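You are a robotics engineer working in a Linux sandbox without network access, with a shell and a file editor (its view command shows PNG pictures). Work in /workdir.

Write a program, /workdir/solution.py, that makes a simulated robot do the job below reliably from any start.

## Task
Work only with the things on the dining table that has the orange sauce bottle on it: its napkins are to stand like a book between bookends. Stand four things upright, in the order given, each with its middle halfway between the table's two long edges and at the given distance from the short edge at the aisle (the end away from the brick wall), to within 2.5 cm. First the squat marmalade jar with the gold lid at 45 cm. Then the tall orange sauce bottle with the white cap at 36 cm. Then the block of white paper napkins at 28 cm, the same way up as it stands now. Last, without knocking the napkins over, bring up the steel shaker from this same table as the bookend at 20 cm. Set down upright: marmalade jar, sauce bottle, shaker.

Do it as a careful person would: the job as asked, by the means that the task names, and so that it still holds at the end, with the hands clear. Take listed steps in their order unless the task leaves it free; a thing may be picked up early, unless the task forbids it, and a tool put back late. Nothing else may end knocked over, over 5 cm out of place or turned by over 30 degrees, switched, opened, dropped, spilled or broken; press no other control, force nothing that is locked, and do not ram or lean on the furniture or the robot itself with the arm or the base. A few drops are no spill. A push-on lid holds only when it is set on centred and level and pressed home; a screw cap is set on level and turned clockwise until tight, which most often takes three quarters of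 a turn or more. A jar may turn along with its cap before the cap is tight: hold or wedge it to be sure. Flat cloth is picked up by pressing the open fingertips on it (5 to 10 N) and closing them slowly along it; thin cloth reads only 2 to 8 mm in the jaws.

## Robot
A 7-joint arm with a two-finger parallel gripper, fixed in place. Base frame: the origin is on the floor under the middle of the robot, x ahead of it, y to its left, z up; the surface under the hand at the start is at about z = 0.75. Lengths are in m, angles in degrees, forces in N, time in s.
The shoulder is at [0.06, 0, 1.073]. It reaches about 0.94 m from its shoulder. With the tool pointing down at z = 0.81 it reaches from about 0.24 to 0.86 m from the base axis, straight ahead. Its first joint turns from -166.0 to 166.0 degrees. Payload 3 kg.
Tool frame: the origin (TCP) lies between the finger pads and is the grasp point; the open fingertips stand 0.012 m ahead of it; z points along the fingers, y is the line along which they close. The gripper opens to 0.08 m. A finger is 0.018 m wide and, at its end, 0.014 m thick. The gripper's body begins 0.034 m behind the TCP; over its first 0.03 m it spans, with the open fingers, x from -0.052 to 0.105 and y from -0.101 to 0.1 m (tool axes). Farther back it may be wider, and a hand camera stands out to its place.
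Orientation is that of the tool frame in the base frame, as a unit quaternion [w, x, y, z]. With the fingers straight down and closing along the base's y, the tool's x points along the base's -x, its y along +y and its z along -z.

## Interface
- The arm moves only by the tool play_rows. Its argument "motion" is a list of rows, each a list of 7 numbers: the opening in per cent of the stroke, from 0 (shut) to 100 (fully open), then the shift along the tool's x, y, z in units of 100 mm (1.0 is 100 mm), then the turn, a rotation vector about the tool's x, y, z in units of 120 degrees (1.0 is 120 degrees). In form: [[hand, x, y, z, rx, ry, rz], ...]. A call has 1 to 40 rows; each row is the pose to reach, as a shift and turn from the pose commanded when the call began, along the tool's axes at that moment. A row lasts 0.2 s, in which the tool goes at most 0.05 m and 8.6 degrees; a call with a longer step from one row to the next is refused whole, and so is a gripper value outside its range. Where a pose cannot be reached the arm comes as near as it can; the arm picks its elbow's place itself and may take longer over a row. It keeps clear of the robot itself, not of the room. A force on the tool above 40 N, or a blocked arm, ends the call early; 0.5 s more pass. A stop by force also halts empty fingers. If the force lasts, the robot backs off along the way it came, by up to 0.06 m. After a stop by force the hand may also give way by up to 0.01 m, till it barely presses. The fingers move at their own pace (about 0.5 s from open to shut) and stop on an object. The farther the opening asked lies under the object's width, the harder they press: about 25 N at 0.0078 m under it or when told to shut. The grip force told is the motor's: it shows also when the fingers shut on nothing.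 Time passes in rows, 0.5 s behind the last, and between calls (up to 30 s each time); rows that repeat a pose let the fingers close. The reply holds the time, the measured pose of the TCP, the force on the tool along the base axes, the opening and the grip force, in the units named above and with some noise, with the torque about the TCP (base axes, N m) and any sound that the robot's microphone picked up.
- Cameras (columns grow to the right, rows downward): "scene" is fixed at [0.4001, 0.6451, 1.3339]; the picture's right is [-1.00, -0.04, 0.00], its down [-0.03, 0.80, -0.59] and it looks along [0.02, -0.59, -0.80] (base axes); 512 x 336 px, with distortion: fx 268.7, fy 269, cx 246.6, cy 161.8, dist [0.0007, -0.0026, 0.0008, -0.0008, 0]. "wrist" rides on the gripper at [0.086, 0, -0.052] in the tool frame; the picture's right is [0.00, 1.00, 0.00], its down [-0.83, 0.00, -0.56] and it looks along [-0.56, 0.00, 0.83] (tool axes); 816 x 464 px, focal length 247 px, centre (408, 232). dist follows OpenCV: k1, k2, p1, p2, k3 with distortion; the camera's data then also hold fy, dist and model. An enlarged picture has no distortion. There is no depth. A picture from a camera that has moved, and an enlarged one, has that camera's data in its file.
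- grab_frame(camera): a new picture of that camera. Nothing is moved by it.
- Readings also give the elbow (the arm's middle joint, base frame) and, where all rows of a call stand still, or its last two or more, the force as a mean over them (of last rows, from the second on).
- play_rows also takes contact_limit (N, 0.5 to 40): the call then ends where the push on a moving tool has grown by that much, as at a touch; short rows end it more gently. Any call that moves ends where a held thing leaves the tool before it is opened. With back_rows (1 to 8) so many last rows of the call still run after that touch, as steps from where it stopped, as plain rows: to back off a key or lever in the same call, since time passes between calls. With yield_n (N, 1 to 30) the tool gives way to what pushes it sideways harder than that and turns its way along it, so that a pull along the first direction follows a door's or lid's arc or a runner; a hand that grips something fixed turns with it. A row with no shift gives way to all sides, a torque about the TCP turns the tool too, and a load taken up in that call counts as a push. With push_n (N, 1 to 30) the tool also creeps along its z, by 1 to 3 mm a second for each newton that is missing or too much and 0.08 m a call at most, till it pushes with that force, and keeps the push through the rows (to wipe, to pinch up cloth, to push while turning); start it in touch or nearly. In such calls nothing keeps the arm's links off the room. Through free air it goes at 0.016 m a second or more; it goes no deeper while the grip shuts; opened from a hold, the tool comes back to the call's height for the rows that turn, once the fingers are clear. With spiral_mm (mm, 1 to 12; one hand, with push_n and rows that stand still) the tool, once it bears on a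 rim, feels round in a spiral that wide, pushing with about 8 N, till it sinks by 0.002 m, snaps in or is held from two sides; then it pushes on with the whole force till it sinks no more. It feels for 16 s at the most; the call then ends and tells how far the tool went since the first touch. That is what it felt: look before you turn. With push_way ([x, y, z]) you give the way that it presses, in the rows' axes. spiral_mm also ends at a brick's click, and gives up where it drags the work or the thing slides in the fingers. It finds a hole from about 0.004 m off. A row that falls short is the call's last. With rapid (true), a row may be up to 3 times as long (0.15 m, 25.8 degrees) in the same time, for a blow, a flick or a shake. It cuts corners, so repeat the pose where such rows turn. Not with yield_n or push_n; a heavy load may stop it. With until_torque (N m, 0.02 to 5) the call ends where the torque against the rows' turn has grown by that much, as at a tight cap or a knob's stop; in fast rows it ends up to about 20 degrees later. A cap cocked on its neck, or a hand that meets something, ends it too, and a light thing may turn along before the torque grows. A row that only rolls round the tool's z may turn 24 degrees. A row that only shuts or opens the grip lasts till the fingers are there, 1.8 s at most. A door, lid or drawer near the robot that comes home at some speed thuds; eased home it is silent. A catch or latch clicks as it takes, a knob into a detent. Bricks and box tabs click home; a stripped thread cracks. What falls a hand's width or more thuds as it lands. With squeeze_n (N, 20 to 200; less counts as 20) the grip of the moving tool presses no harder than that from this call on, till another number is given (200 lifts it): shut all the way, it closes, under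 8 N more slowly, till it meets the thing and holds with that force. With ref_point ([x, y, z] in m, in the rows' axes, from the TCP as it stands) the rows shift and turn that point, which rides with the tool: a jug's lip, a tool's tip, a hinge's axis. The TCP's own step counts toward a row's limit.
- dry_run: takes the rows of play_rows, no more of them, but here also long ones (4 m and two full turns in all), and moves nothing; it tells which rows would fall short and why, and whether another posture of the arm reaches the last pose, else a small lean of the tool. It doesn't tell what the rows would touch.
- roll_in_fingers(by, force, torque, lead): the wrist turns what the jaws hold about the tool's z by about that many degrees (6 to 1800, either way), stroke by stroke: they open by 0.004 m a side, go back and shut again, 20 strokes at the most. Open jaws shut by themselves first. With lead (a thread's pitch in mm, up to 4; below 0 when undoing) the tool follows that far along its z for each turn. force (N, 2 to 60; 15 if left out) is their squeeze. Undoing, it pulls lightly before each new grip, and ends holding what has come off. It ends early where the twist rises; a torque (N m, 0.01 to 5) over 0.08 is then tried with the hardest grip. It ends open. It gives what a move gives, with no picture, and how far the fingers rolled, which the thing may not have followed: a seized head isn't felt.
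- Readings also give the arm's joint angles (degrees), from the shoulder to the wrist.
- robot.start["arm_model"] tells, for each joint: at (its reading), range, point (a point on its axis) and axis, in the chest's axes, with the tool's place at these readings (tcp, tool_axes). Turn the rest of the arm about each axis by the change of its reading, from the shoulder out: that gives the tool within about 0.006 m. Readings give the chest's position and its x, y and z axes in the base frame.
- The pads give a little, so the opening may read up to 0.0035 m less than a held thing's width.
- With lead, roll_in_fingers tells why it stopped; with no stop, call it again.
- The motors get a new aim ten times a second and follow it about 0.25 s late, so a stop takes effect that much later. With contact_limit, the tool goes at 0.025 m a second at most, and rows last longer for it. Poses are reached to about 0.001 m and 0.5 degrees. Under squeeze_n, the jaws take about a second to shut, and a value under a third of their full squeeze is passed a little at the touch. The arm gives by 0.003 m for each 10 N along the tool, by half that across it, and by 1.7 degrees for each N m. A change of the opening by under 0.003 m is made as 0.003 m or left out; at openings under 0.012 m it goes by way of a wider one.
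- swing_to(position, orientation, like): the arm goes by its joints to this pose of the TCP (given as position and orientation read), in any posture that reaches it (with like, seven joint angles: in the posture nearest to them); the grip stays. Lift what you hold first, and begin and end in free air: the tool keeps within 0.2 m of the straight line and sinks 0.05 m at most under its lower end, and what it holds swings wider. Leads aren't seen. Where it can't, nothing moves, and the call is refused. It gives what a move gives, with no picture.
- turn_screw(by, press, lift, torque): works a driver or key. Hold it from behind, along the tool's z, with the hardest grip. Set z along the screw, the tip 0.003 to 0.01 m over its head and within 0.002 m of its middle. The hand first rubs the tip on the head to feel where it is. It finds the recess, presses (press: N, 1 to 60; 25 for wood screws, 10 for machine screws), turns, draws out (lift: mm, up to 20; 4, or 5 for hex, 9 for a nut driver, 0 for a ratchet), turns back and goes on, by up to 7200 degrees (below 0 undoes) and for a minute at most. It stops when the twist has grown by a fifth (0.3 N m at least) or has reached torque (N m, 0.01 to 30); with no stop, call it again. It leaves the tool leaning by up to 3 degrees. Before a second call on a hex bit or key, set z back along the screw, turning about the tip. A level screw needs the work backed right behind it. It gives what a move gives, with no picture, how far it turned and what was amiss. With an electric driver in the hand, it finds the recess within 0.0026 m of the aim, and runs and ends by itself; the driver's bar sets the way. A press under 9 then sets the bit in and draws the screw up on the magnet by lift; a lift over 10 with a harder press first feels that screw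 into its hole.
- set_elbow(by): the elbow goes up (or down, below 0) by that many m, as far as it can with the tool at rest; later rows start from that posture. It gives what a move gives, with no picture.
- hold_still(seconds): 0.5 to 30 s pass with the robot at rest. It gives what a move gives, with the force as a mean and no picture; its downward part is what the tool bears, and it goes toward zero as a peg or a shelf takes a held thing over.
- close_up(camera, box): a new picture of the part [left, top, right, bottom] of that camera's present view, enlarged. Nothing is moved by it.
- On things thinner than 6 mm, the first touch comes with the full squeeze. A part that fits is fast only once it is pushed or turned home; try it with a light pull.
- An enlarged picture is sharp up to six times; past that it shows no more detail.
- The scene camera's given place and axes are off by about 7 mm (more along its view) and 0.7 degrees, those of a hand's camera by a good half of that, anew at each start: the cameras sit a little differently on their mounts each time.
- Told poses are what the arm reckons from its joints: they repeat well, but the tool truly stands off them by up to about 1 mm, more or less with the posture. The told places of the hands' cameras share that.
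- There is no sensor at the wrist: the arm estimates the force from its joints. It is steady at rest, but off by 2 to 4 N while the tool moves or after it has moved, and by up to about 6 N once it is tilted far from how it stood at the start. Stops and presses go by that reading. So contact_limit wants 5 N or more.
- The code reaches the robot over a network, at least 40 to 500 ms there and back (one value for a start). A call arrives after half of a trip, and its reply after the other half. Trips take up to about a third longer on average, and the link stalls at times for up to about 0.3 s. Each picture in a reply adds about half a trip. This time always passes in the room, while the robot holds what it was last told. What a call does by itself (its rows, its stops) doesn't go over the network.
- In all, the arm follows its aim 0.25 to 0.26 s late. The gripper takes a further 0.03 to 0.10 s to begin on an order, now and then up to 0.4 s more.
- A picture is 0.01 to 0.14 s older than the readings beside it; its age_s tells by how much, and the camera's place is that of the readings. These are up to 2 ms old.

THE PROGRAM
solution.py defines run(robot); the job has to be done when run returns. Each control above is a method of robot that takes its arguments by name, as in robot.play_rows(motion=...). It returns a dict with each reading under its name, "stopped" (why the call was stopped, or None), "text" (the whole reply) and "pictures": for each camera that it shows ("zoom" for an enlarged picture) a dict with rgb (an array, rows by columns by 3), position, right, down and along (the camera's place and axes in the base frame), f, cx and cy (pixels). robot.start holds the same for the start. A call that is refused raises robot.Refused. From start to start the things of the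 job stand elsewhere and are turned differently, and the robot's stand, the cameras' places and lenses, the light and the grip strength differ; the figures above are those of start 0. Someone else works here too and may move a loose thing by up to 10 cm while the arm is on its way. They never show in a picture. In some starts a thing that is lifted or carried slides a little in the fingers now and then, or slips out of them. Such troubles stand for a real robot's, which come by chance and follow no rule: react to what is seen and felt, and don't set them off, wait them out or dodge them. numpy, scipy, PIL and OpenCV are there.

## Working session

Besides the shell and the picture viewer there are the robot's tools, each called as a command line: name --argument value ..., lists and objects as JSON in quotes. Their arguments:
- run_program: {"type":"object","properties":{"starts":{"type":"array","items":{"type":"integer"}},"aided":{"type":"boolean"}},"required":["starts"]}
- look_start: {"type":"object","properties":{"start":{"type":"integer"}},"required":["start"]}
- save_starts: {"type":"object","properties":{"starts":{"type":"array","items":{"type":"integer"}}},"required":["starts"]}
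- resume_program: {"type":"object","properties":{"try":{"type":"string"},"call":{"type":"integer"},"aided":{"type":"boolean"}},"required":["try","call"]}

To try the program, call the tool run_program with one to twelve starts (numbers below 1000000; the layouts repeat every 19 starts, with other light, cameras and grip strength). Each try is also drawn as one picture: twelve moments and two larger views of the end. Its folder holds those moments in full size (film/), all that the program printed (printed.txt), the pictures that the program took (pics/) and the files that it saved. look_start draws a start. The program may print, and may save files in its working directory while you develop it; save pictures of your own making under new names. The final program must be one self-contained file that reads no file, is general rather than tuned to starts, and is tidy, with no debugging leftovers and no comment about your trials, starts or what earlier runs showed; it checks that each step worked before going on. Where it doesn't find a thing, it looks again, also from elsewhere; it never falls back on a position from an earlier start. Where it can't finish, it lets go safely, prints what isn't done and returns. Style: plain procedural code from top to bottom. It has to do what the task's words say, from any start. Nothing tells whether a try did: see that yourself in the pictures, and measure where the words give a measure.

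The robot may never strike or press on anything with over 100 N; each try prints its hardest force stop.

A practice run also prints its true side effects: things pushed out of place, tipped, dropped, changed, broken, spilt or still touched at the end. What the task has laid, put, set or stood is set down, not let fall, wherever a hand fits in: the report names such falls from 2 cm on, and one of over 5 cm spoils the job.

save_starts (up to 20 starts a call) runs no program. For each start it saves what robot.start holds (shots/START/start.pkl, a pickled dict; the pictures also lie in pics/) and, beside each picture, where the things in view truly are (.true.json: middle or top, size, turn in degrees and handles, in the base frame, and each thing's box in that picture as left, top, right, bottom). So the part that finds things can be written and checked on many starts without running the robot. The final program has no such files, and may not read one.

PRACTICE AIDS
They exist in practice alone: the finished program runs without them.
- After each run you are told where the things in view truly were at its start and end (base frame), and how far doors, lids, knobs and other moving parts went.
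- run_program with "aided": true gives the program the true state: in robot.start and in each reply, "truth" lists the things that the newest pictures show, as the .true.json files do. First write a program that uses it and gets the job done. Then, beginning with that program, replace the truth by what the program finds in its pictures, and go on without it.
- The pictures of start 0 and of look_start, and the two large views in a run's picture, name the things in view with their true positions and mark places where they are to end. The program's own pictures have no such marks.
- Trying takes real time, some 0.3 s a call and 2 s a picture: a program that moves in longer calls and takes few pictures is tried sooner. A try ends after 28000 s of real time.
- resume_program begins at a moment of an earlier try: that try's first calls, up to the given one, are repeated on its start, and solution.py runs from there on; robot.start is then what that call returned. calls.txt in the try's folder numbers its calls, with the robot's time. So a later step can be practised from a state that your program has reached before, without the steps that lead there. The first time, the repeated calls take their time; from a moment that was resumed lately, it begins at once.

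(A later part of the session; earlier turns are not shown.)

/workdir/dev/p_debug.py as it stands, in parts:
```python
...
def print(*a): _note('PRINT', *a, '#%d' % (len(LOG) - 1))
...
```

```bash
cd /workdir; cat > /tmp/chk2.py <<'E'
import numpy as np, cv2, glob
R={400:((0.736,0.636,45),[(.616,.514),(.551,.449),(.496,.394),(.438,.339)]),
401:((0.806,0.636,45),[(.687,.515),(.623,.452),(.566,.395),(.511,.339)]),
402:((0.735,0.636,45),[(.615,.516),(.552,.452),(.495,.396),(.439,.339)]),
403:((0.771,0.601,45),[(.649,.481),(.585,.418),(.529,.359),(.472,.305)]),
404:((1.02,-0.12,0),[(.852,-.122),(.76,-.12),(.68,-.12),(.602,-.12)]),
405:((0.7,0.672,45),[(.58,.551),(.515,.489),(.459,.432),(.403,.373)]),
406:((0.7,0.601,45),[(.58,.481),(.514,.416),(.461,.361),(.403,.303)]),
407:((0.771,0.601,45),[(.65,.481),(.588,.417),(.531,.359),(.473,.305)]),
408:((0.771,0.601,45),[(.652,.481),(.586,.416),(.531,.36),(.473,.303)]),
409:((0.771,0.601,45),[(.647,.481),(.591,.419),(.53,.364),(.475,.307)])}
M=np.array([-.177,-.267,-.3465,-.427]); G=np.array([.45,.36,.28,.2]); w=[];v=[]
for s,((x,y,a),P) in R.items():
    a=np.radians(a); d=np.array(P)-(x,y); u=d@(np.cos(a),np.sin(a)); c=d@(-np.sin(a),np.cos(a))
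    print(s,'vs marks',(1000*(u-M)).round(),'vs seen edge',(1000*(u+.608-G)).round(),'across',(1000*c).round())
    w.append(np.hypot(u-M,c).max()); v.append(np.hypot(u+.608-G,c).max())
print('worst mm',1000*max(w),1000*max(v))
ims=[]
for s in R:
    im=cv2.imread(f'runs/032_start{s}/film.png')[600:,640:]; cv2.putText(im,str(s),(10,45),0,0.9,(0,0,255),2); ims.append(cv2.resize(im,(512,320),interpolation=cv2.INTER_AREA))
ims+=[0*ims[0]]*2
cv2.imwrite('/tmp/ends.png',np.vstack([np.hstack(ims[i:i+3]) for i in range(0,12,3)]))
E
python3 /tmp/chk2.py; for s in 400 405 407 409; do echo "== $s"; cat runs/032_start$s/printed.txt; ls runs/032_start$s; done
```

```text
400 vs marks [6. 4. 6. 6.] vs seen edge [-13. -15. -13. -13.] across [-1. -1. -1.  1.]
401 vs marks [7. 7. 6. 8.] vs seen edge [-12. -12. -12. -11.] across [-1. -1. -1. -1.]
402 vs marks [7. 7. 7. 8.] vs seen edge [-12. -12. -11. -11.] across [-0. -1. -0. -1.]
403 vs marks [6. 6. 4. 6.] vs seen edge [-13. -13. -14. -13.] across [ 1.  2. -0.  2.]
404 vs marks [9. 7. 7. 9.] vs seen edge [-10. -12. -12. -10.] across [-2.  0.  0.  0.]
405 vs marks [7. 7. 6. 6.] vs seen edge [-12. -12. -12. -13.] across [-1.  1.  1. -1.]
406 vs marks [7. 5. 8. 6.] vs seen edge [-12. -14. -11. -13.] across [-0.  1. -1. -1.]
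407 vs marks [7. 7. 6. 7.] vs seen edge [-12. -12. -13. -12.] across [ 1. -1. -1.  1.]
408 vs marks [8. 5. 6. 6.] vs seen edge [-11. -14. -12. -13.] across [-1.  0. -1.  0.]
409 vs marks [ 4. 11.  9. 10.] vs seen edge [-15.  -8. -10.  -9.] across [ 3. -1.  3.  1.]
worst mm 11.117659033756642 15.110049295344542
== 400
Looking again: the napkins is not where it was.
Looking again: the napkins is not where it was.
Done: jar at 45.0 cm, 0.2 cm off the middle.
Done: bottle at 35.8 cm, 0.1 cm off the middle.
Done: napkins at 28.0 cm, 0.2 cm off the middle.
Done: shaker at 20.0 cm, 0.0 cm off the middle.
calls.txt
film
film.png
pics
printed.txt
solution.py
== 405
Carrying the bottle is broken off.
Done: jar at 45.0 cm, 0.0 cm off the middle.
Done: bottle at 35.9 cm, 0.2 cm off the middle.
Done: napkins at 28.0 cm, 0.1 cm off the middle.
Done: shaker at 19.9 cm, 0.1 cm off the middle.
calls.txt
film
film.png
pics
printed.txt
solution.py
== 407
Carrying the shaker is broken off.
Done: jar at 45.0 cm, 0.0 cm off the middle.
Done: bottle at 36.1 cm, 0.1 cm off the middle.
Done: napkins at 27.9 cm, 0.2 cm off the middle.
Done: shaker at 20.1 cm, 0.0 cm off the middle.
calls.txt
film
film.png
pics
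printed.txt
solution.py
== 409
Carrying the bottle is broken off.
Done: jar at 44.7 cm, 0.2 cm off the middle.
Done: bottle at 36.4 cm, 0.2 cm off the middle.
Done: napkins at 28.2 cm, 0.2 cm off the middle.
Done: shaker at 20.3 cm, 0.1 cm off the middle.
calls.txt
film
film.png
pics
printed.txt
solution.py
```

View /tmp/ends.png

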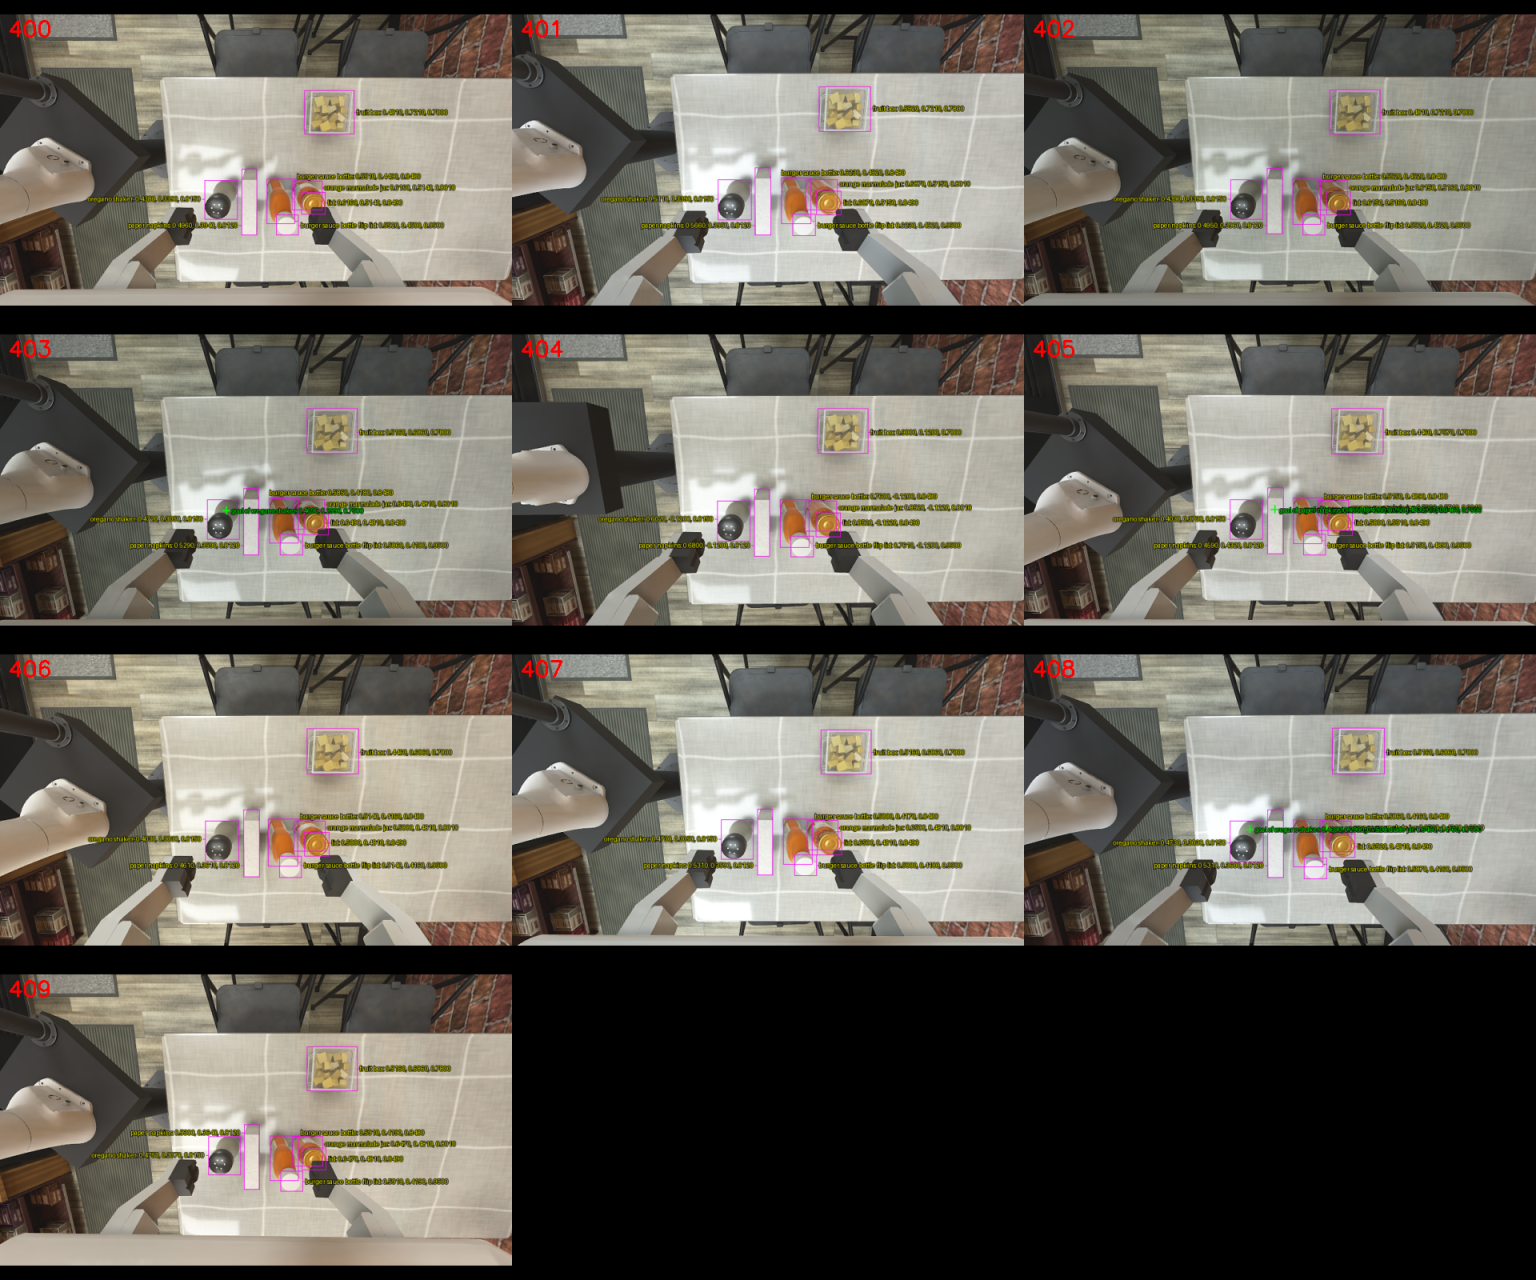

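```bash
cd /workdir; for s in 405 407 409; do echo "== $s"; cut -c1-170 runs/032_start$s/calls.txt; ls runs/032_start$s/pics | grep -c png; done | head -330
```

```text
== 405
1 2.4 s play_rows
2 3.9 s swing_to
3 4.1 s grab_frame
4 10.1 s swing_to
5 10.4 s grab_frame
6 13.5 s swing_to
7 13.7 s grab_frame
8 18.9 s swing_to
9 19.1 s grab_frame
10 36.8 s swing_to
11 37.0 s grab_frame
12 40.2 s play_rows
13 40.4 s grab_frame
14 42.6 s play_rows
15 47.1 s play_rows
16 47.3 s grab_frame
17 49.8 s play_rows
18 50.0 s grab_frame
19 53.1 s play_rows
20 53.3 s grab_frame
21 55.6 s play_rows
22 55.9 s grab_frame
23 58.2 s play_rows
24 58.4 s grab_frame
25 60.8 s play_rows
26 61.0 s grab_frame
27 63.3 s play_rows
28 63.5 s grab_frame
29 65.8 s play_rows
30 66.0 s grab_frame
31 68.4 s play_rows
32 68.5 s grab_frame
33 70.8 s play_rows
34 71.1 s grab_frame
35 73.2 s play_rows
36 77.3 s play_rows
37 78.6 s play_rows
38 81.3 s play_rows
39 82.8 s play_rows
40 83.0 s grab_frame
41 86.7 s play_rows
42 90.2 s swing_to
43 90.4 s grab_frame
44 93.1 s play_rows
45 93.3 s grab_frame
46 95.8 s play_rows
47 100.3 s play_rows
48 100.5 s grab_frame
49 103.0 s play_rows
50 103.2 s grab_frame
51 106.2 s play_rows
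52 106.4 s grab_frame
53 108.8 s play_rows
54 110.9 s play_rows
55 112.4 s play_rows
56 115.2 s play_rows
57 116.7 s play_rows
58 116.9 s grab_frame
59 119.7 s play_rows
60 120.7 s swing_to
61 120.9 s grab_frame
62 123.6 s play_rows
63 123.8 s grab_frame
64 126.0 s play_rows
65 130.5 s play_rows
66 130.7 s grab_frame
67 133.2 s play_rows
68 133.5 s grab_frame
69 136.4 s play_rows
70 136.6 s grab_frame
71 139.0 s play_rows
72 139.2 s grab_frame
73 141.5 s play_rows
74 141.7 s grab_frame
75 144.0 s play_rows
76 144.2 s grab_frame
77 146.6 s play_rows
78 146.7 s grab_frame
79 149.1 s play_rows
80 149.3 s grab_frame
81 151.7 s play_rows
82 151.9 s grab_frame
83 154.3 s play_rows
84 154.5 s grab_frame
85 156.9 s play_rows
86 157.1 s grab_frame
87 159.4 s play_rows
88 159.6 s grab_frame
89 162.0 s play_rows
90 162.2 s grab_frame
91 164.6 s play_rows
92 164.8 s grab_frame
93 166.9 s play_rows
94 167.1 s grab_frame
95 169.3 s play_rows
96 169.6 s grab_frame
97 171.8 s play_rows
98 172.0 s grab_frame
99 174.1 s play_rows
100 174.3 s grab_frame
101 176.5 s play_rows
102 176.8 s grab_frame
103 178.9 s play_rows
104 183.0 s play_rows
105 184.5 s play_rows
106 187.2 s play_rows
107 188.8 s play_rows
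108 189.0 s grab_frame
109 191.9 s play_rows
110 194.1 s swing_to
111 194.3 s grab_frame
112 197.5 s play_rows
113 197.7 s grab_frame
114 199.9 s play_rows
115 204.4 s play_rows
116 204.6 s grab_frame
117 207.1 s play_rows
118 207.4 s grab_frame
119 210.4 s play_rows
120 210.6 s grab_frame
121 212.9 s play_rows
122 213.1 s grab_frame
123 215.3 s play_rows
124 215.5 s grab_frame
125 217.7 s play_rows
126 221.8 s play_rows
127 223.4 s play_rows
128 226.1 s play_rows
129 227.6 s play_rows
130 227.8 s grab_frame
131 232.7 s play_rows
132 235.1 s swing_to
133 235.3 s grab_frame
134 238.4 s play_rows
135 238.6 s grab_frame
136 240.7 s play_rows
137 245.2 s play_rows
138 245.4 s grab_frame
139 247.9 s play_rows
140 248.1 s grab_frame
141 251.2 s play_rows
142 251.3 s grab_frame
143 253.7 s play_rows
144 253.9 s grab_frame
145 256.2 s play_rows
146 256.4 s grab_frame
147 258.8 s play_rows
148 259.0 s grab_frame
149 261.3 s play_rows
150 261.5 s grab_frame
151 263.7 s play_rows
152 263.9 s grab_frame
153 266.1 s play_rows
154 266.3 s grab_frame
155 268.4 s play_rows
156 268.6 s grab_frame
157 270.7 s play_rows
158 270.9 s grab_frame
159 273.0 s play_rows
160 273.2 s grab_frame
161 275.4 s play_rows
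162 279.4 s play_rows
163 280.7 s play_rows
164 283.4 s play_rows
165 284.8 s play_rows
166 285.0 s grab_frame
167 288.1 s play_rows
168 290.1 s swing_to
169 290.3 s grab_frame
170 293.4 s swing_to
171 293.6 s grab_frame
172 298.8 s swing_to
173 299.0 s grab_frame
73
== 407
1 2.4 s play_rows
2 3.7 s swing_to
3 3.9 s grab_frame
4 9.7 s swing_to
5 9.9 s grab_frame
6 13.0 s swing_to
7 13.2 s grab_frame
8 18.3 s swing_to
9 18.5 s grab_frame
10 36.4 s swing_to
11 36.6 s grab_frame
12 39.7 s play_rows
13 39.9 s grab_frame
14 42.0 s play_rows
15 46.4 s play_rows
16 46.6 s grab_frame
17 48.9 s play_rows
18 49.1 s grab_frame
19 52.0 s play_rows
20 52.1 s grab_frame
21 54.4 s play_rows
22 54.6 s grab_frame
23 56.7 s play_rows
24 56.9 s grab_frame
25 59.0 s play_rows
26 59.2 s grab_frame
27 61.3 s play_rows
28 61.5 s grab_frame
29 63.5 s play_rows
30 63.7 s grab_frame
31 65.8 s play_rows
32 70.0 s play_rows
33 71.5 s play_rows
34 74.2 s play_rows
35 75.5 s play_rows
36 75.7 s grab_frame
37 79.3 s play_rows
38 83.1 s swing_to
39 83.3 s grab_frame
40 85.9 s play_rows
41 86.1 s grab_frame
42 88.3 s play_rows
43 92.6 s play_rows
44 92.8 s grab_frame
45 95.0 s play_rows
46 95.2 s grab_frame
47 98.1 s play_rows
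48 98.3 s grab_frame
49 100.7 s play_rows
50 100.8 s grab_frame
51 103.2 s play_rows
52 103.3 s grab_frame
53 105.7 s play_rows
54 105.8 s grab_frame
55 108.2 s play_rows
56 108.3 s grab_frame
57 110.7 s play_rows
58 110.8 s grab_frame
59 113.0 s play_rows
60 113.2 s grab_frame
61 115.3 s play_rows
62 115.5 s grab_frame
63 117.5 s play_rows
64 117.7 s grab_frame
65 119.9 s play_rows
66 120.1 s grab_frame
67 122.2 s play_rows
68 122.4 s grab_frame
69 124.5 s play_rows
70 128.7 s play_rows
71 130.2 s play_rows
72 132.9 s play_rows
73 134.4 s play_rows
74 134.6 s grab_frame
75 139.3 s play_rows
76 141.9 s swing_to
77 142.0 s grab_frame
78 145.1 s play_rows
79 145.3 s grab_frame
80 147.4 s play_rows
81 151.9 s play_rows
82 152.1 s grab_frame
83 154.0 s play_rows
84 154.2 s grab_frame
85 157.1 s play_rows
86 157.2 s grab_frame
87 159.2 s play_rows
88 159.4 s grab_frame
89 161.1 s play_rows
90 163.7 s play_rows
91 165.0 s play_rows
92 165.2 s grab_frame
93 170.3 s play_rows
94 174.0 s swing_to
95 174.2 s grab_frame
96 177.3 s play_rows
97 177.5 s grab_frame
98 179.5 s play_rows
99 184.0 s play_rows
100 184.2 s grab_frame
101 186.2 s play_rows
102 186.4 s grab_frame
103 189.5 s play_rows
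104 189.7 s grab_frame
105 191.8 s play_rows
106 192.0 s grab_frame
107 193.9 s play_rows
108 198.1 s play_rows
109 199.6 s play_rows
110 202.3 s play_rows
111 203.5 s play_rows
112 203.7 s grab_frame
113 207.1 s play_rows
114 208.9 s swing_to
115 209.1 s grab_frame
116 212.3 s play_rows
117 212.5 s grab_frame
118 214.7 s play_rows
119 219.2 s play_rows
120 219.3 s grab_frame
121 221.8 s play_rows
122 222.0 s grab_frame
123 224.9 s play_rows
124 225.1 s grab_frame
125 227.2 s play_rows
126 227.4 s grab_frame
127 229.5 s play_rows
128 229.7 s grab_frame
129 231.8 s play_rows
130 231.9 s grab_frame
131 234.1 s play_rows
132 234.2 s grab_frame
133 236.3 s play_rows
134 240.3 s play_rows
135 241.8 s play_rows
136 244.5 s play_rows
137 246.0 s play_rows
138 246.2 s grab_frame
139 251.0 s play_rows
140 253.4 s swing_to
141 253.6 s grab_frame
142 256.7 s play_rows
143 256.9 s grab_frame
144 258.9 s play_rows
145 263.2 s play_rows
146 263.4 s grab_frame
147 265.4 s play_rows
148 265.6 s grab_frame
149 268.7 s play_rows
150 268.9 s grab_frame
151 271.2 s play_rows
152 271.4 s grab_frame
153 273.8 s play_rows
154 273.9 s grab_frame
```

```bash
cd /workdir; grep -n "^def " solution.py; grep -n -B70 -A25 "is broken off" solution.py
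```

```text
60:def unit(degrees):
65:def wrap(degrees, period=360):
69:def on_table(along, across):
75:def table_coordinates(xy):
81:def inside_table(xy):
90:def tool_frames(stances):
96:def heading_of(axes):
100:def tool_now():
105:def stance_now():
110:def read_arm(start):
120:def forward(joints):
132:def postures(stances):
155:def follow(robot, stances, **options):
168:def eased(path, speed):
179:def glide(robot, stance, speed=0.12, **options):
185:def raised(stance, by):
189:def rise(robot):
195:def travel(robot, stance):
210:def set_fingers(robot, opening):
217:def block(xs, ys, zs, radius):
221:def hand_balls(opening):
237:def gaps(balls, others):
253:def hand_gaps(stances, opening, others):
260:def forearm_gaps(joints, others):
268:def thing_gaps(name, poses, lift, others):
277:def holding(name, poses, angle, tilt):
288:def release_opening(name):
292:def rate(stances, opening, others):
303:def plan_carry(name, start, end, angle, tilt, others):
336:def others_than(name, things=places):
340:def plan_move(name, target, things=places):
361:def righting(name, pose, angle, first_tilt, last_tilt):
376:def plan_righting(name, things=places):
387:def goal(name):
391:def plan_step(name, things=places):
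395:def plan_room(name):
414:def rings(*levels):
420:def slab(half_length, half_width, *heights):
425:def fallen(parts, middle, radius):
447:def placed(points, pose):
453:def project(view, points, error=None):
463:def sample(image, pixels):
472:def ramp(values, low, high):
476:def make_view(picture, on_hand):
519:def look(robot):
523:def silhouettes(name, pose, view):
534:def normals_of(sides):
538:def covered(pixels, hull, margin):
543:def outline(name, pose, view, others=None):
567:def share_in_view(name, pose, view, others):
573:def spread_edges(view, radius):
581:def match(name, pose, views, shifts=np.zeros((1, 3)), slack=0.001, others=None):
601:def table_outline():
608:def edge_marks(name, pose, view, reach, others):
634:def refine(poses, views, reaches=(0.006, 0.003, 0.002), calibrate=False):
670:def candidates(name, views, poses, span, step):
682:def search_near(name, views, pose, span):
691:def search_table(name, views):
700:def find_table(views):
735:def locate_fruit(views):
752:def locate(name, views):
765:def sag(name, pose, view):
775:def look_from(robot, outlooks):
788:def survey(robot):
807:def first_survey(robot):
825:def check_others(name, view, wary):
835:def observe(robot, name, wary):
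847:def grips(name):
851:def in_jaws(name, angle, level):
857:def carry(robot, name, angle, path, wary):
875:def set_down(robot, name, angle, level):
888:def let_go(robot):
899:def approach(robot, shape, stance, wary):
909:def take(robot, name, shape, stance):
922:def move(robot, name, plan, wary):
943:def stand_up(robot, name, plan, wary):
959:def off_goal(name):
965:def done(name):
969:def arrange(robot):
1000:def run(robot):
863-    for leg in np.array_split(rows, len(rows) // 6 + 1):
864-        if stopped or not grips(name):
865-            return False
866-        view = look(robot)
867-        places[name] = in_jaws(name, angle, level)
868-        if sag(name, places[name], view) > usual + 0.011:
869-            return False
870-        check_others(name, view, wary)
871-        stopped = follow(robot, leg, contact_limit=7)
872-    return not stopped and grips(name)
873-
874-
875-def set_down(robot, name, angle, level):
876-    """Lower the held thing till it stands. Returns whether it stayed in the jaws that long."""
877-    for limit in (6, 9):
878-        if not grips(name):
879-            return False
880-        stance = stance_now()
881-        glide(robot, raised(stance, level - 0.004 - stance[2]), 0.012, contact_limit=limit)
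882-        pose = in_jaws(name, angle, level)
883-        if pose[3] < 0.004 or pose[3] - sag(name, pose, look(robot)) < 0.006:
884-            break
885-    return grips(name)
886-
887-
888-def let_go(robot):
889-    """Open the fingers where they are and draw them up, clear of what they held."""
890-    if now["opening"] < STROKE:
891-        if now["grip_force"] < 2:
892-            glide(robot, raised(stance_now(), 0.02), 0.05)
893-        set_fingers(robot, min(STROKE, now["grip_width"] + 0.026))
894-    if stance_now()[2] < TRAVEL_HEIGHT - 0.01:
895-        glide(robot, raised(stance_now(), HOVER), 0.06)
896-    set_fingers(robot, STROKE)
897-
898-
899-def approach(robot, shape, stance, wary):
900-    """Bring the hand over a thing, looking twice on the way. Returns whether the thing is still where it was."""
901-    travel(robot, stance)
902-    if observe(robot, shape, wary) > 0.01:
903-        return False
904-    if glide(robot, raised(stance, HOVER)):
905-        raise Trouble(f"the hand met something over the {shape}")
906-    return observe(robot, shape, wary) <= 0.01
907-
908-
909-def take(robot, name, shape, stance):
910-    """Come down round a thing and grip it."""
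911-    now["opening"] = release_opening(name)
912-    if glide(robot, raised(stance, HOVER)) or glide(robot, stance, 0.025, contact_limit=7):
913-        raise Trouble(f"the fingers met something on their way round the {shape}")
914-    if match(shape, places[shape], [look(robot)], slack=0.002)[0] < 0.45:
915-        raise Trouble(f"the {shape} is not between the fingers")
916-    set_fingers(robot, HOLDS[name].width - 0.005)
917-    if not grips(name):
918-        raise Trouble(f"the jaws missed the {shape}")
919-    stood.discard(name)
920-
921-
922-def move(robot, name, plan, wary):
923-    """Take a thing to where the plan ends. Returns early, with its place up to date, if that has to be planned anew."""
924-    angle, tilt, end = plan
925-    if not approach(robot, name, holding(name, places[name], angle, tilt)[0], wary):
926-        return
927-    path = plan_carry(name, places[name], end, angle, tilt, others_than(name))
928-    if path is None:
929-        return
930-    take(robot, name, name, path[0])
931-    try:
932-        if not carry(robot, name, angle, path, wary):
933:            print(f"Carrying the {name} is broken off.")
934-    finally:
935-        gently = set_down(robot, name, angle, path[0, 2])
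936-    places[name] = in_jaws(name, angle, path[0, 2])[:3]
937-    let_go(robot)
938-    observe(robot, name, wary)
939-    if gently and off_goal(name) < 0.007:
940-        stood.add(name)
941-
942-
943-def stand_up(robot, name, plan, wary):
944-    """Tip a fallen thing upright where it lies; lay it back if it meets something on the way."""
945-    shape = "fallen " + name
946-    print(f"The {name} has fallen over.")
947-    if not approach(robot, shape, righting(name, places[shape], *plan)[0], wary):
948-        return
949-    path = righting(name, places[shape], *plan)
950-    take(robot, name, shape, path[0])
951-    follow(robot, eased(path, 0.02), contact_limit=30)
952-    reached = np.linalg.norm((path - stance_now())[:, :3], axis=1).argmin()
953-    if grips(name) and 0 < reached < len(path) - 3:
954-        follow(robot, eased(path[reached::-1], 0.02), contact_limit=30)
955-    let_go(robot)
956-    survey(robot)
957-
958-
```

```bash
cd /workdir; cat > /tmp/ev.py <<'E'
import numpy as np, cv2, glob, sys
def pics(s):
    calls=[l.split() for l in open(f'runs/032_start{s}/calls.txt')]
    g=[int(c[0]) for c in calls if c[3]=='grab_frame']
    f=sorted(glob.glob(f'runs/032_start{s}/pics/*wrist.png'))
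    f=f[len(f)-len(g):]
    return dict(zip(g,f))
def sheet(s,cs,out):
    P=pics(s); ims=[]
    for c in cs:
        im=cv2.imread(P[c]); im=cv2.resize(im,(612,348),interpolation=cv2.INTER_AREA); cv2.putText(im,f'{s} call {c}',(10,28),0,0.8,(0,0,255),2); ims.append(im)
    while len(ims)%3: ims.append(0*ims[0])
    return np.vstack([np.hstack(ims[i:i+3]) for i in range(0,len(ims),3)])
if __name__=='__main__':
    cv2.imwrite('/tmp/ev.png',np.vstack([sheet(405,[48,50,52,58,61,63],0),sheet(407,[82,84,86,88,92,95],0)]))
E
python3 /tmp/ev.py; for s in 409 400; do echo "== $s"; awk '{printf "%s:%s:%s  ", $1,$2,substr($4,1,1)}' runs/032_start$s/calls.txt; echo; done
```

```text
== 409
1:2.3:p  2:3.8:s  3:4.0:g  4:9.8:s  5:10.0:g  6:13.1:s  7:13.3:g  8:18.4:s  9:18.6:g  10:38.1:s  11:38.3:g  12:41.4:p  13:41.6:g  14:43.8:p  15:48.1:p  16:48.3:g  17:50.4:p  18:50.5:g  19:53.4:p  20:53.6:g  21:56.0:p  22:56.2:g  23:58.6:p  24:58.8:g  25:60.9:p  26:61.1:g  27:63.2:p  28:63.5:g  29:65.7:p  30:69.9:p  31:71.4:p  32:74.1:p  33:75.4:p  34:75.6:g  35:79.3:p  36:83.5:s  37:83.7:g  38:86.3:p  39:86.5:g  40:88.8:p  41:93.2:p  42:93.4:g  43:95.7:p  44:96.0:g  45:98.9:p  46:99.0:g  47:101.4:p  48:101.6:g  49:103.5:p  50:105.1:p  51:105.3:g  52:107.0:p  53:109.7:p  54:111.2:p  55:111.4:g  56:114.2:p  57:115.2:s  58:115.4:g  59:118.0:p  60:118.2:g  61:120.5:p  62:125.0:p  63:125.2:g  64:127.8:p  65:128.0:g  66:130.9:p  67:131.1:g  68:133.4:p  69:133.6:g  70:136.2:p  71:136.3:g  72:138.5:p  73:138.7:g  74:140.8:p  75:141.0:g  76:143.1:p  77:147.1:p  78:148.6:p  79:151.3:p  80:152.8:p  81:153.0:g  82:156.0:p  83:158.2:s  84:158.4:g  85:161.6:p  86:161.8:g  87:164.0:p  88:168.3:p  89:168.5:g  90:171.1:p  91:171.3:g  92:174.2:p  93:174.4:g  94:176.7:p  95:176.9:g  96:179.2:p  97:179.4:g  98:181.7:p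  99:181.9:g  100:184.0:p  101:184.2:g  102:186.3:p  103:186.5:g  104:188.6:p  105:188.8:g  106:190.9:p  107:191.1:g  108:193.2:p  109:197.1:p  110:198.6:p  111:201.3:p  112:202.8:p  113:203.0:g  114:207.9:p  115:210.8:s  116:211.1:g  117:214.2:p  118:214.4:g  119:216.4:p  120:220.7:p  121:221.0:g  122:223.0:p  123:223.2:g  124:226.1:p  125:226.3:g  126:228.6:p  127:229.0:g  128:231.3:p  129:231.5:g  130:233.8:p  131:234.0:g  132:236.3:p  133:236.5:g  134:238.8:p  135:239.0:g  136:241.1:p  137:241.3:g  138:243.4:p  139:243.6:g  140:245.8:p  141:246.0:g  142:248.1:p  143:248.2:g  144:250.3:p  145:254.3:p  146:255.8:p  147:258.5:p  148:259.9:p  149:260.1:g  150:263.2:p  151:265.1:s  152:265.3:g  153:268.4:s  154:268.6:g  155:273.8:s  156:273.9:g  
== 400
1:2.2:p  2:3.6:s  3:3.8:g  4:9.6:s  5:9.8:g  6:13.0:s  7:13.3:g  8:18.4:s  9:18.6:g  10:37.0:s  11:37.2:g  12:40.3:p  13:40.7:g  14:42.9:p  15:47.4:p  16:47.6:g  17:49.3:p  18:49.6:g  19:52.6:p  20:52.9:g  21:55.2:p  22:55.4:g  23:57.8:p  24:58.0:g  25:60.3:p  26:60.6:g  27:62.9:p  28:63.1:g  29:65.2:p  30:65.4:g  31:67.6:p  32:67.8:g  33:69.9:p  34:70.1:g  35:72.2:p  36:76.5:p  37:78.0:p  38:80.7:p  39:82.0:p  40:82.2:g  41:85.9:p  42:89.9:s  43:90.1:g  44:92.7:p  45:92.9:g  46:95.2:p  47:99.5:p  48:99.7:g  49:101.8:p  50:102.0:g  51:105.0:p  52:105.2:g  53:107.5:p  54:107.7:g  55:110.1:p  56:110.3:g  57:112.6:p  58:112.8:g  59:115.0:p  60:115.2:g  61:117.3:p  62:117.5:g  63:119.6:p  64:119.8:g  65:122.0:p  66:122.2:g  67:124.3:p  68:124.6:g  69:126.7:p  70:130.7:p  71:132.2:p  72:134.9:p  73:136.4:p  74:136.6:g  75:139.7:p  76:142.1:s  77:142.3:g  78:143.8:p  79:146.0:s  80:146.2:g  81:149.3:s  82:149.5:g  83:154.7:s  84:155.0:g  85:168.7:s  86:168.9:g  87:170.5:p  88:172.7:s  89:172.9:g  90:176.0:s  91:176.3:g  92:181.4:s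  93:181.6:g  94:195.1:s  95:195.3:g  96:198.5:p  97:198.7:g  98:201.0:p  99:205.3:p  100:205.5:g  101:207.7:p  102:208.0:g  103:210.9:p  104:211.2:g  105:213.5:p  106:213.7:g  107:216.0:p  108:216.2:g  109:218.6:p  110:218.7:g  111:221.1:p  112:221.3:g  113:223.4:p  114:223.8:g  115:225.9:p  116:226.1:g  117:228.2:p  118:228.6:g  119:230.8:p  120:234.7:p  121:236.2:p  122:238.9:p  123:240.5:p  124:240.7:g  125:245.5:p  126:248.5:s  127:248.8:g  128:251.9:p  129:252.1:g  130:254.2:p  131:258.7:p  132:258.9:g  133:260.6:p  134:260.8:g  135:263.9:p  136:264.1:g  137:266.4:p  138:266.6:g  139:269.0:p  140:269.2:g  141:271.6:p  142:271.8:g  143:274.1:p  144:274.3:g  145:276.6:p  146:276.9:g  147:279.0:p  148:279.2:g  149:281.3:p  150:281.5:g  151:283.6:p  152:283.8:g  153:285.9:p  154:286.1:g  155:288.3:p  156:292.4:p  157:293.9:p  158:296.6:p  159:297.9:p  160:298.1:g  161:301.4:p  162:303.3:s  163:303.5:g  164:306.6:s  165:306.9:g  166:312.0:s  167:312.2:g  
```

View /tmp/ev.png

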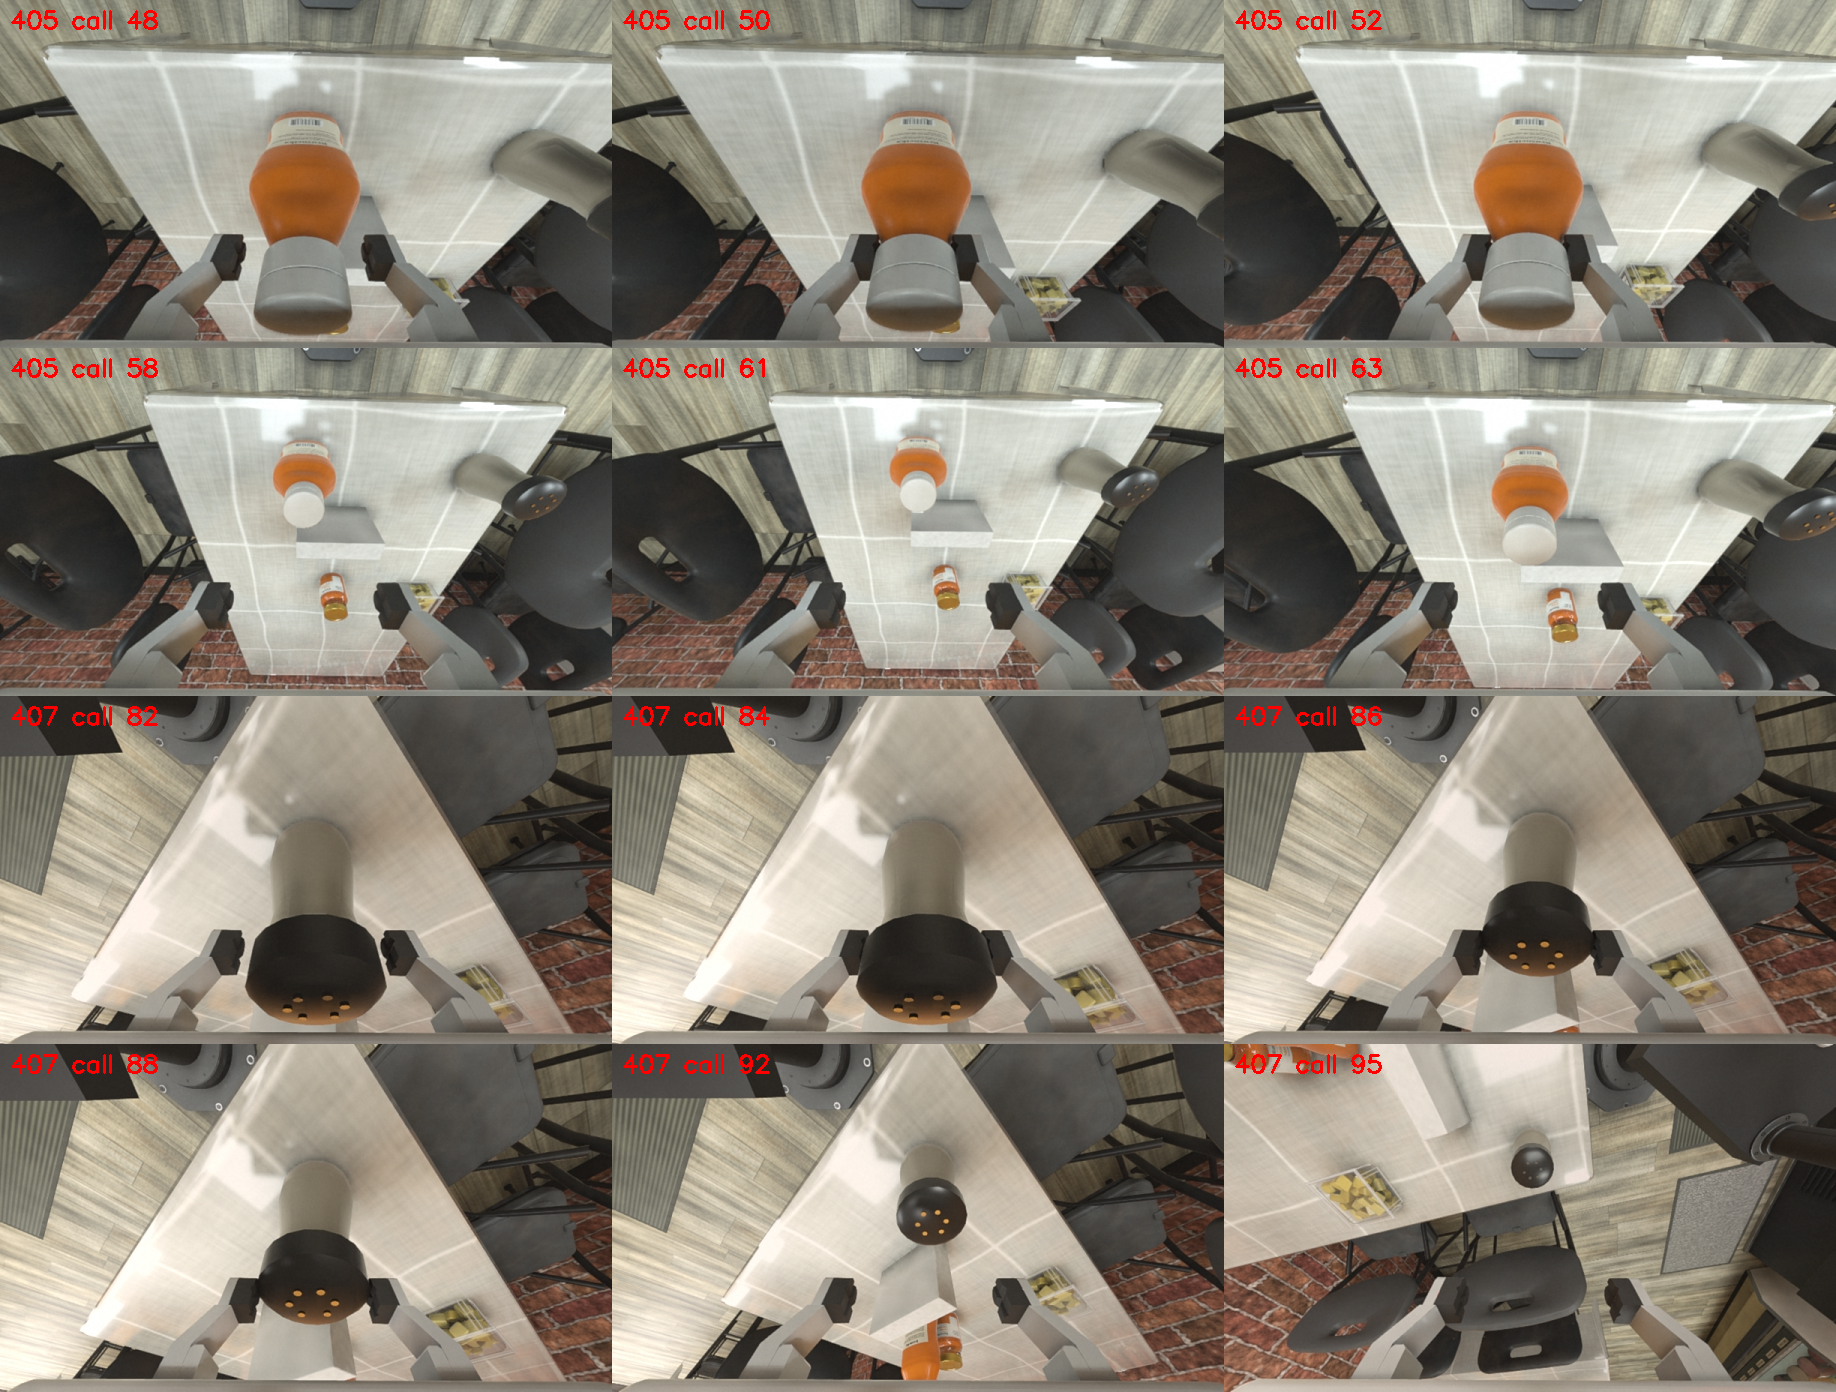

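```bash
cd /workdir; python3 - <<'E'
import sys; sys.path.insert(0,'/tmp')
from ev import *
cv2.imwrite('/tmp/ev2.png',np.vstack([sheet(409,[44,46,48,51,55,73,75,81,84],0),sheet(400,[77,86,95],0)]))
E
```

```text
(no output)
```

View /tmp/ev2.png

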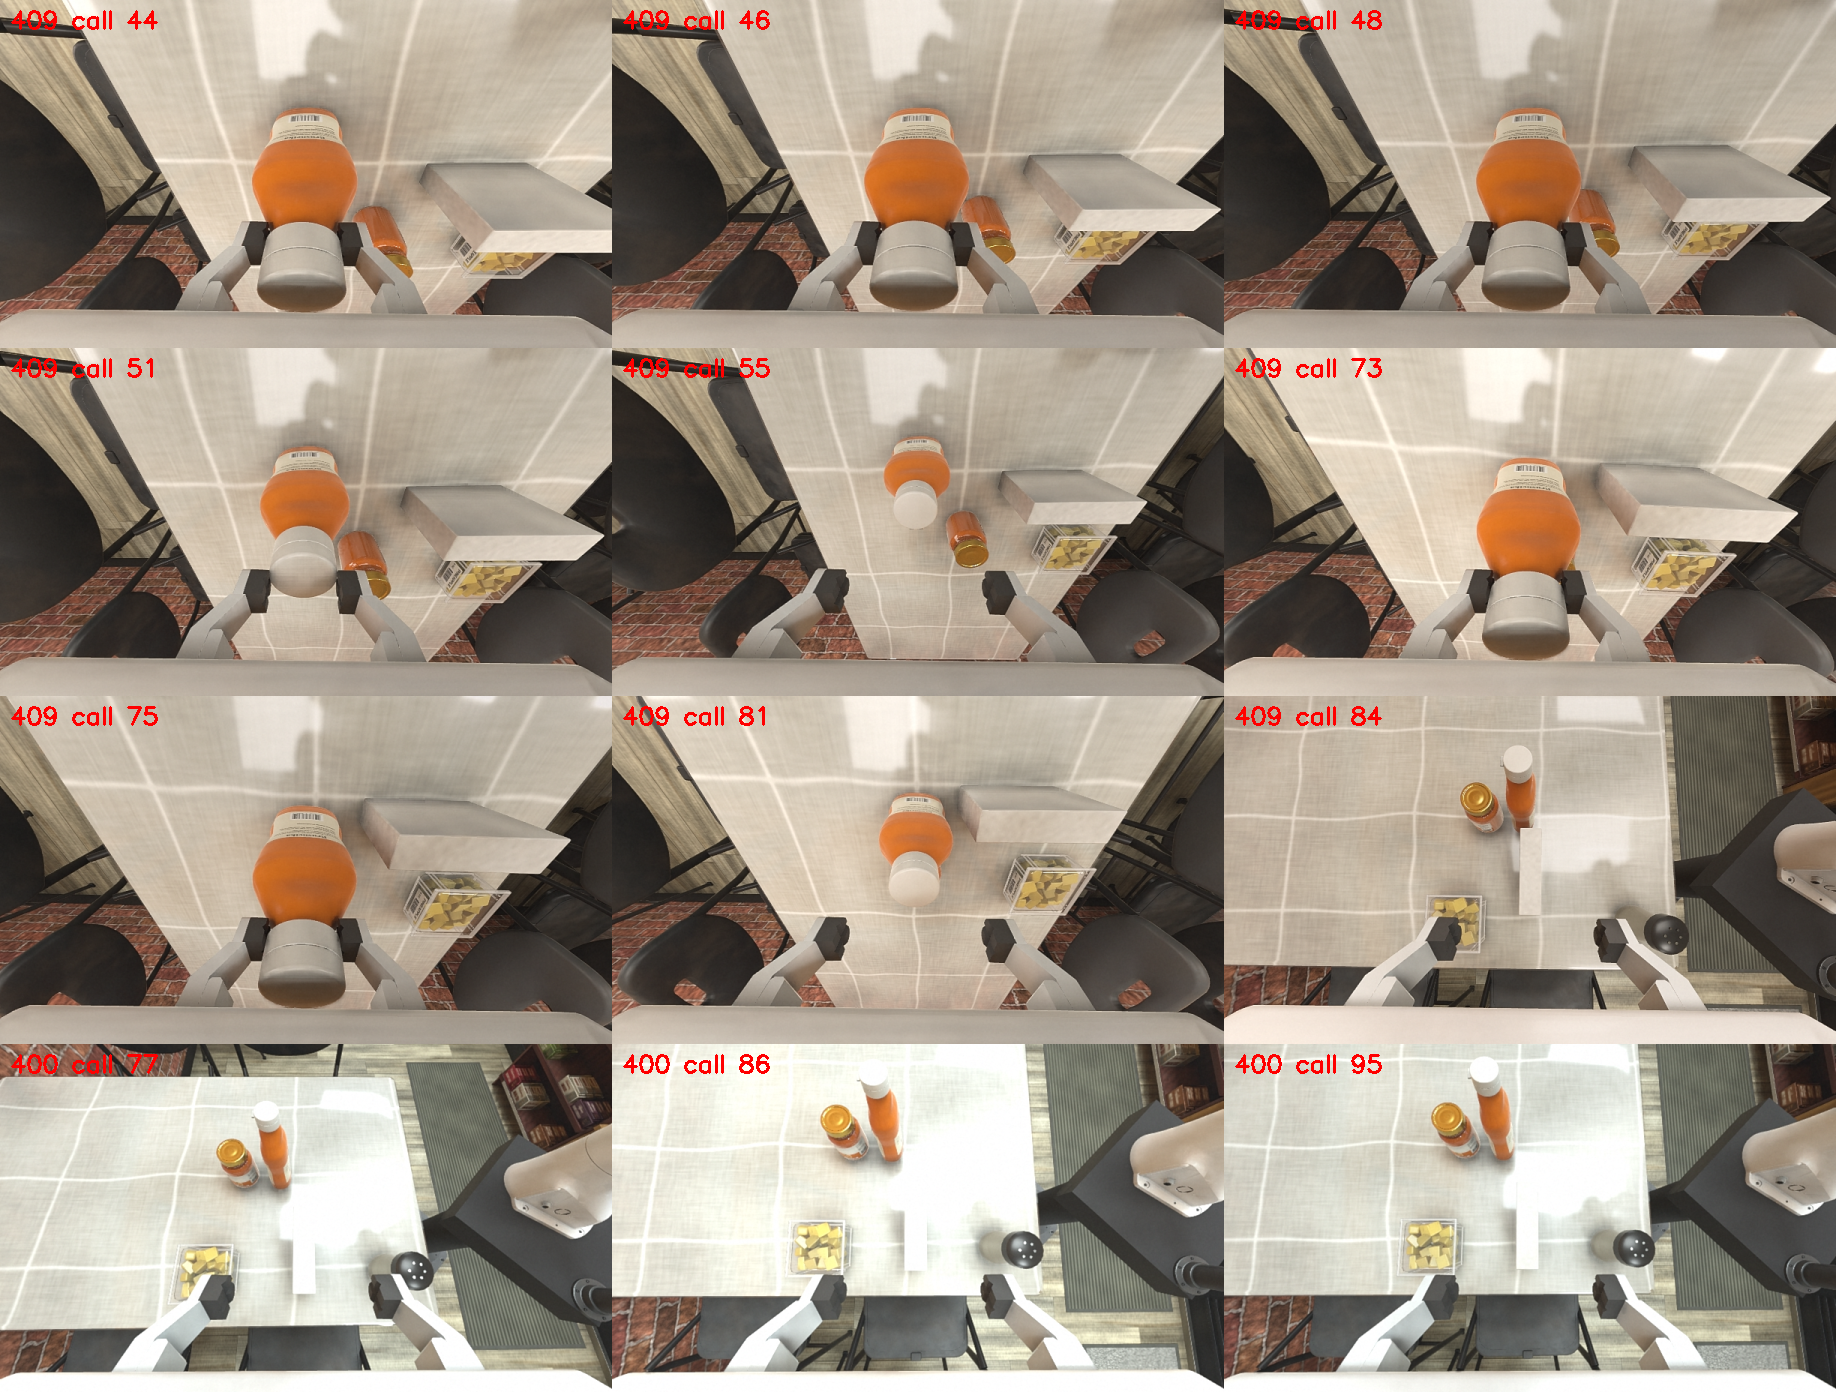

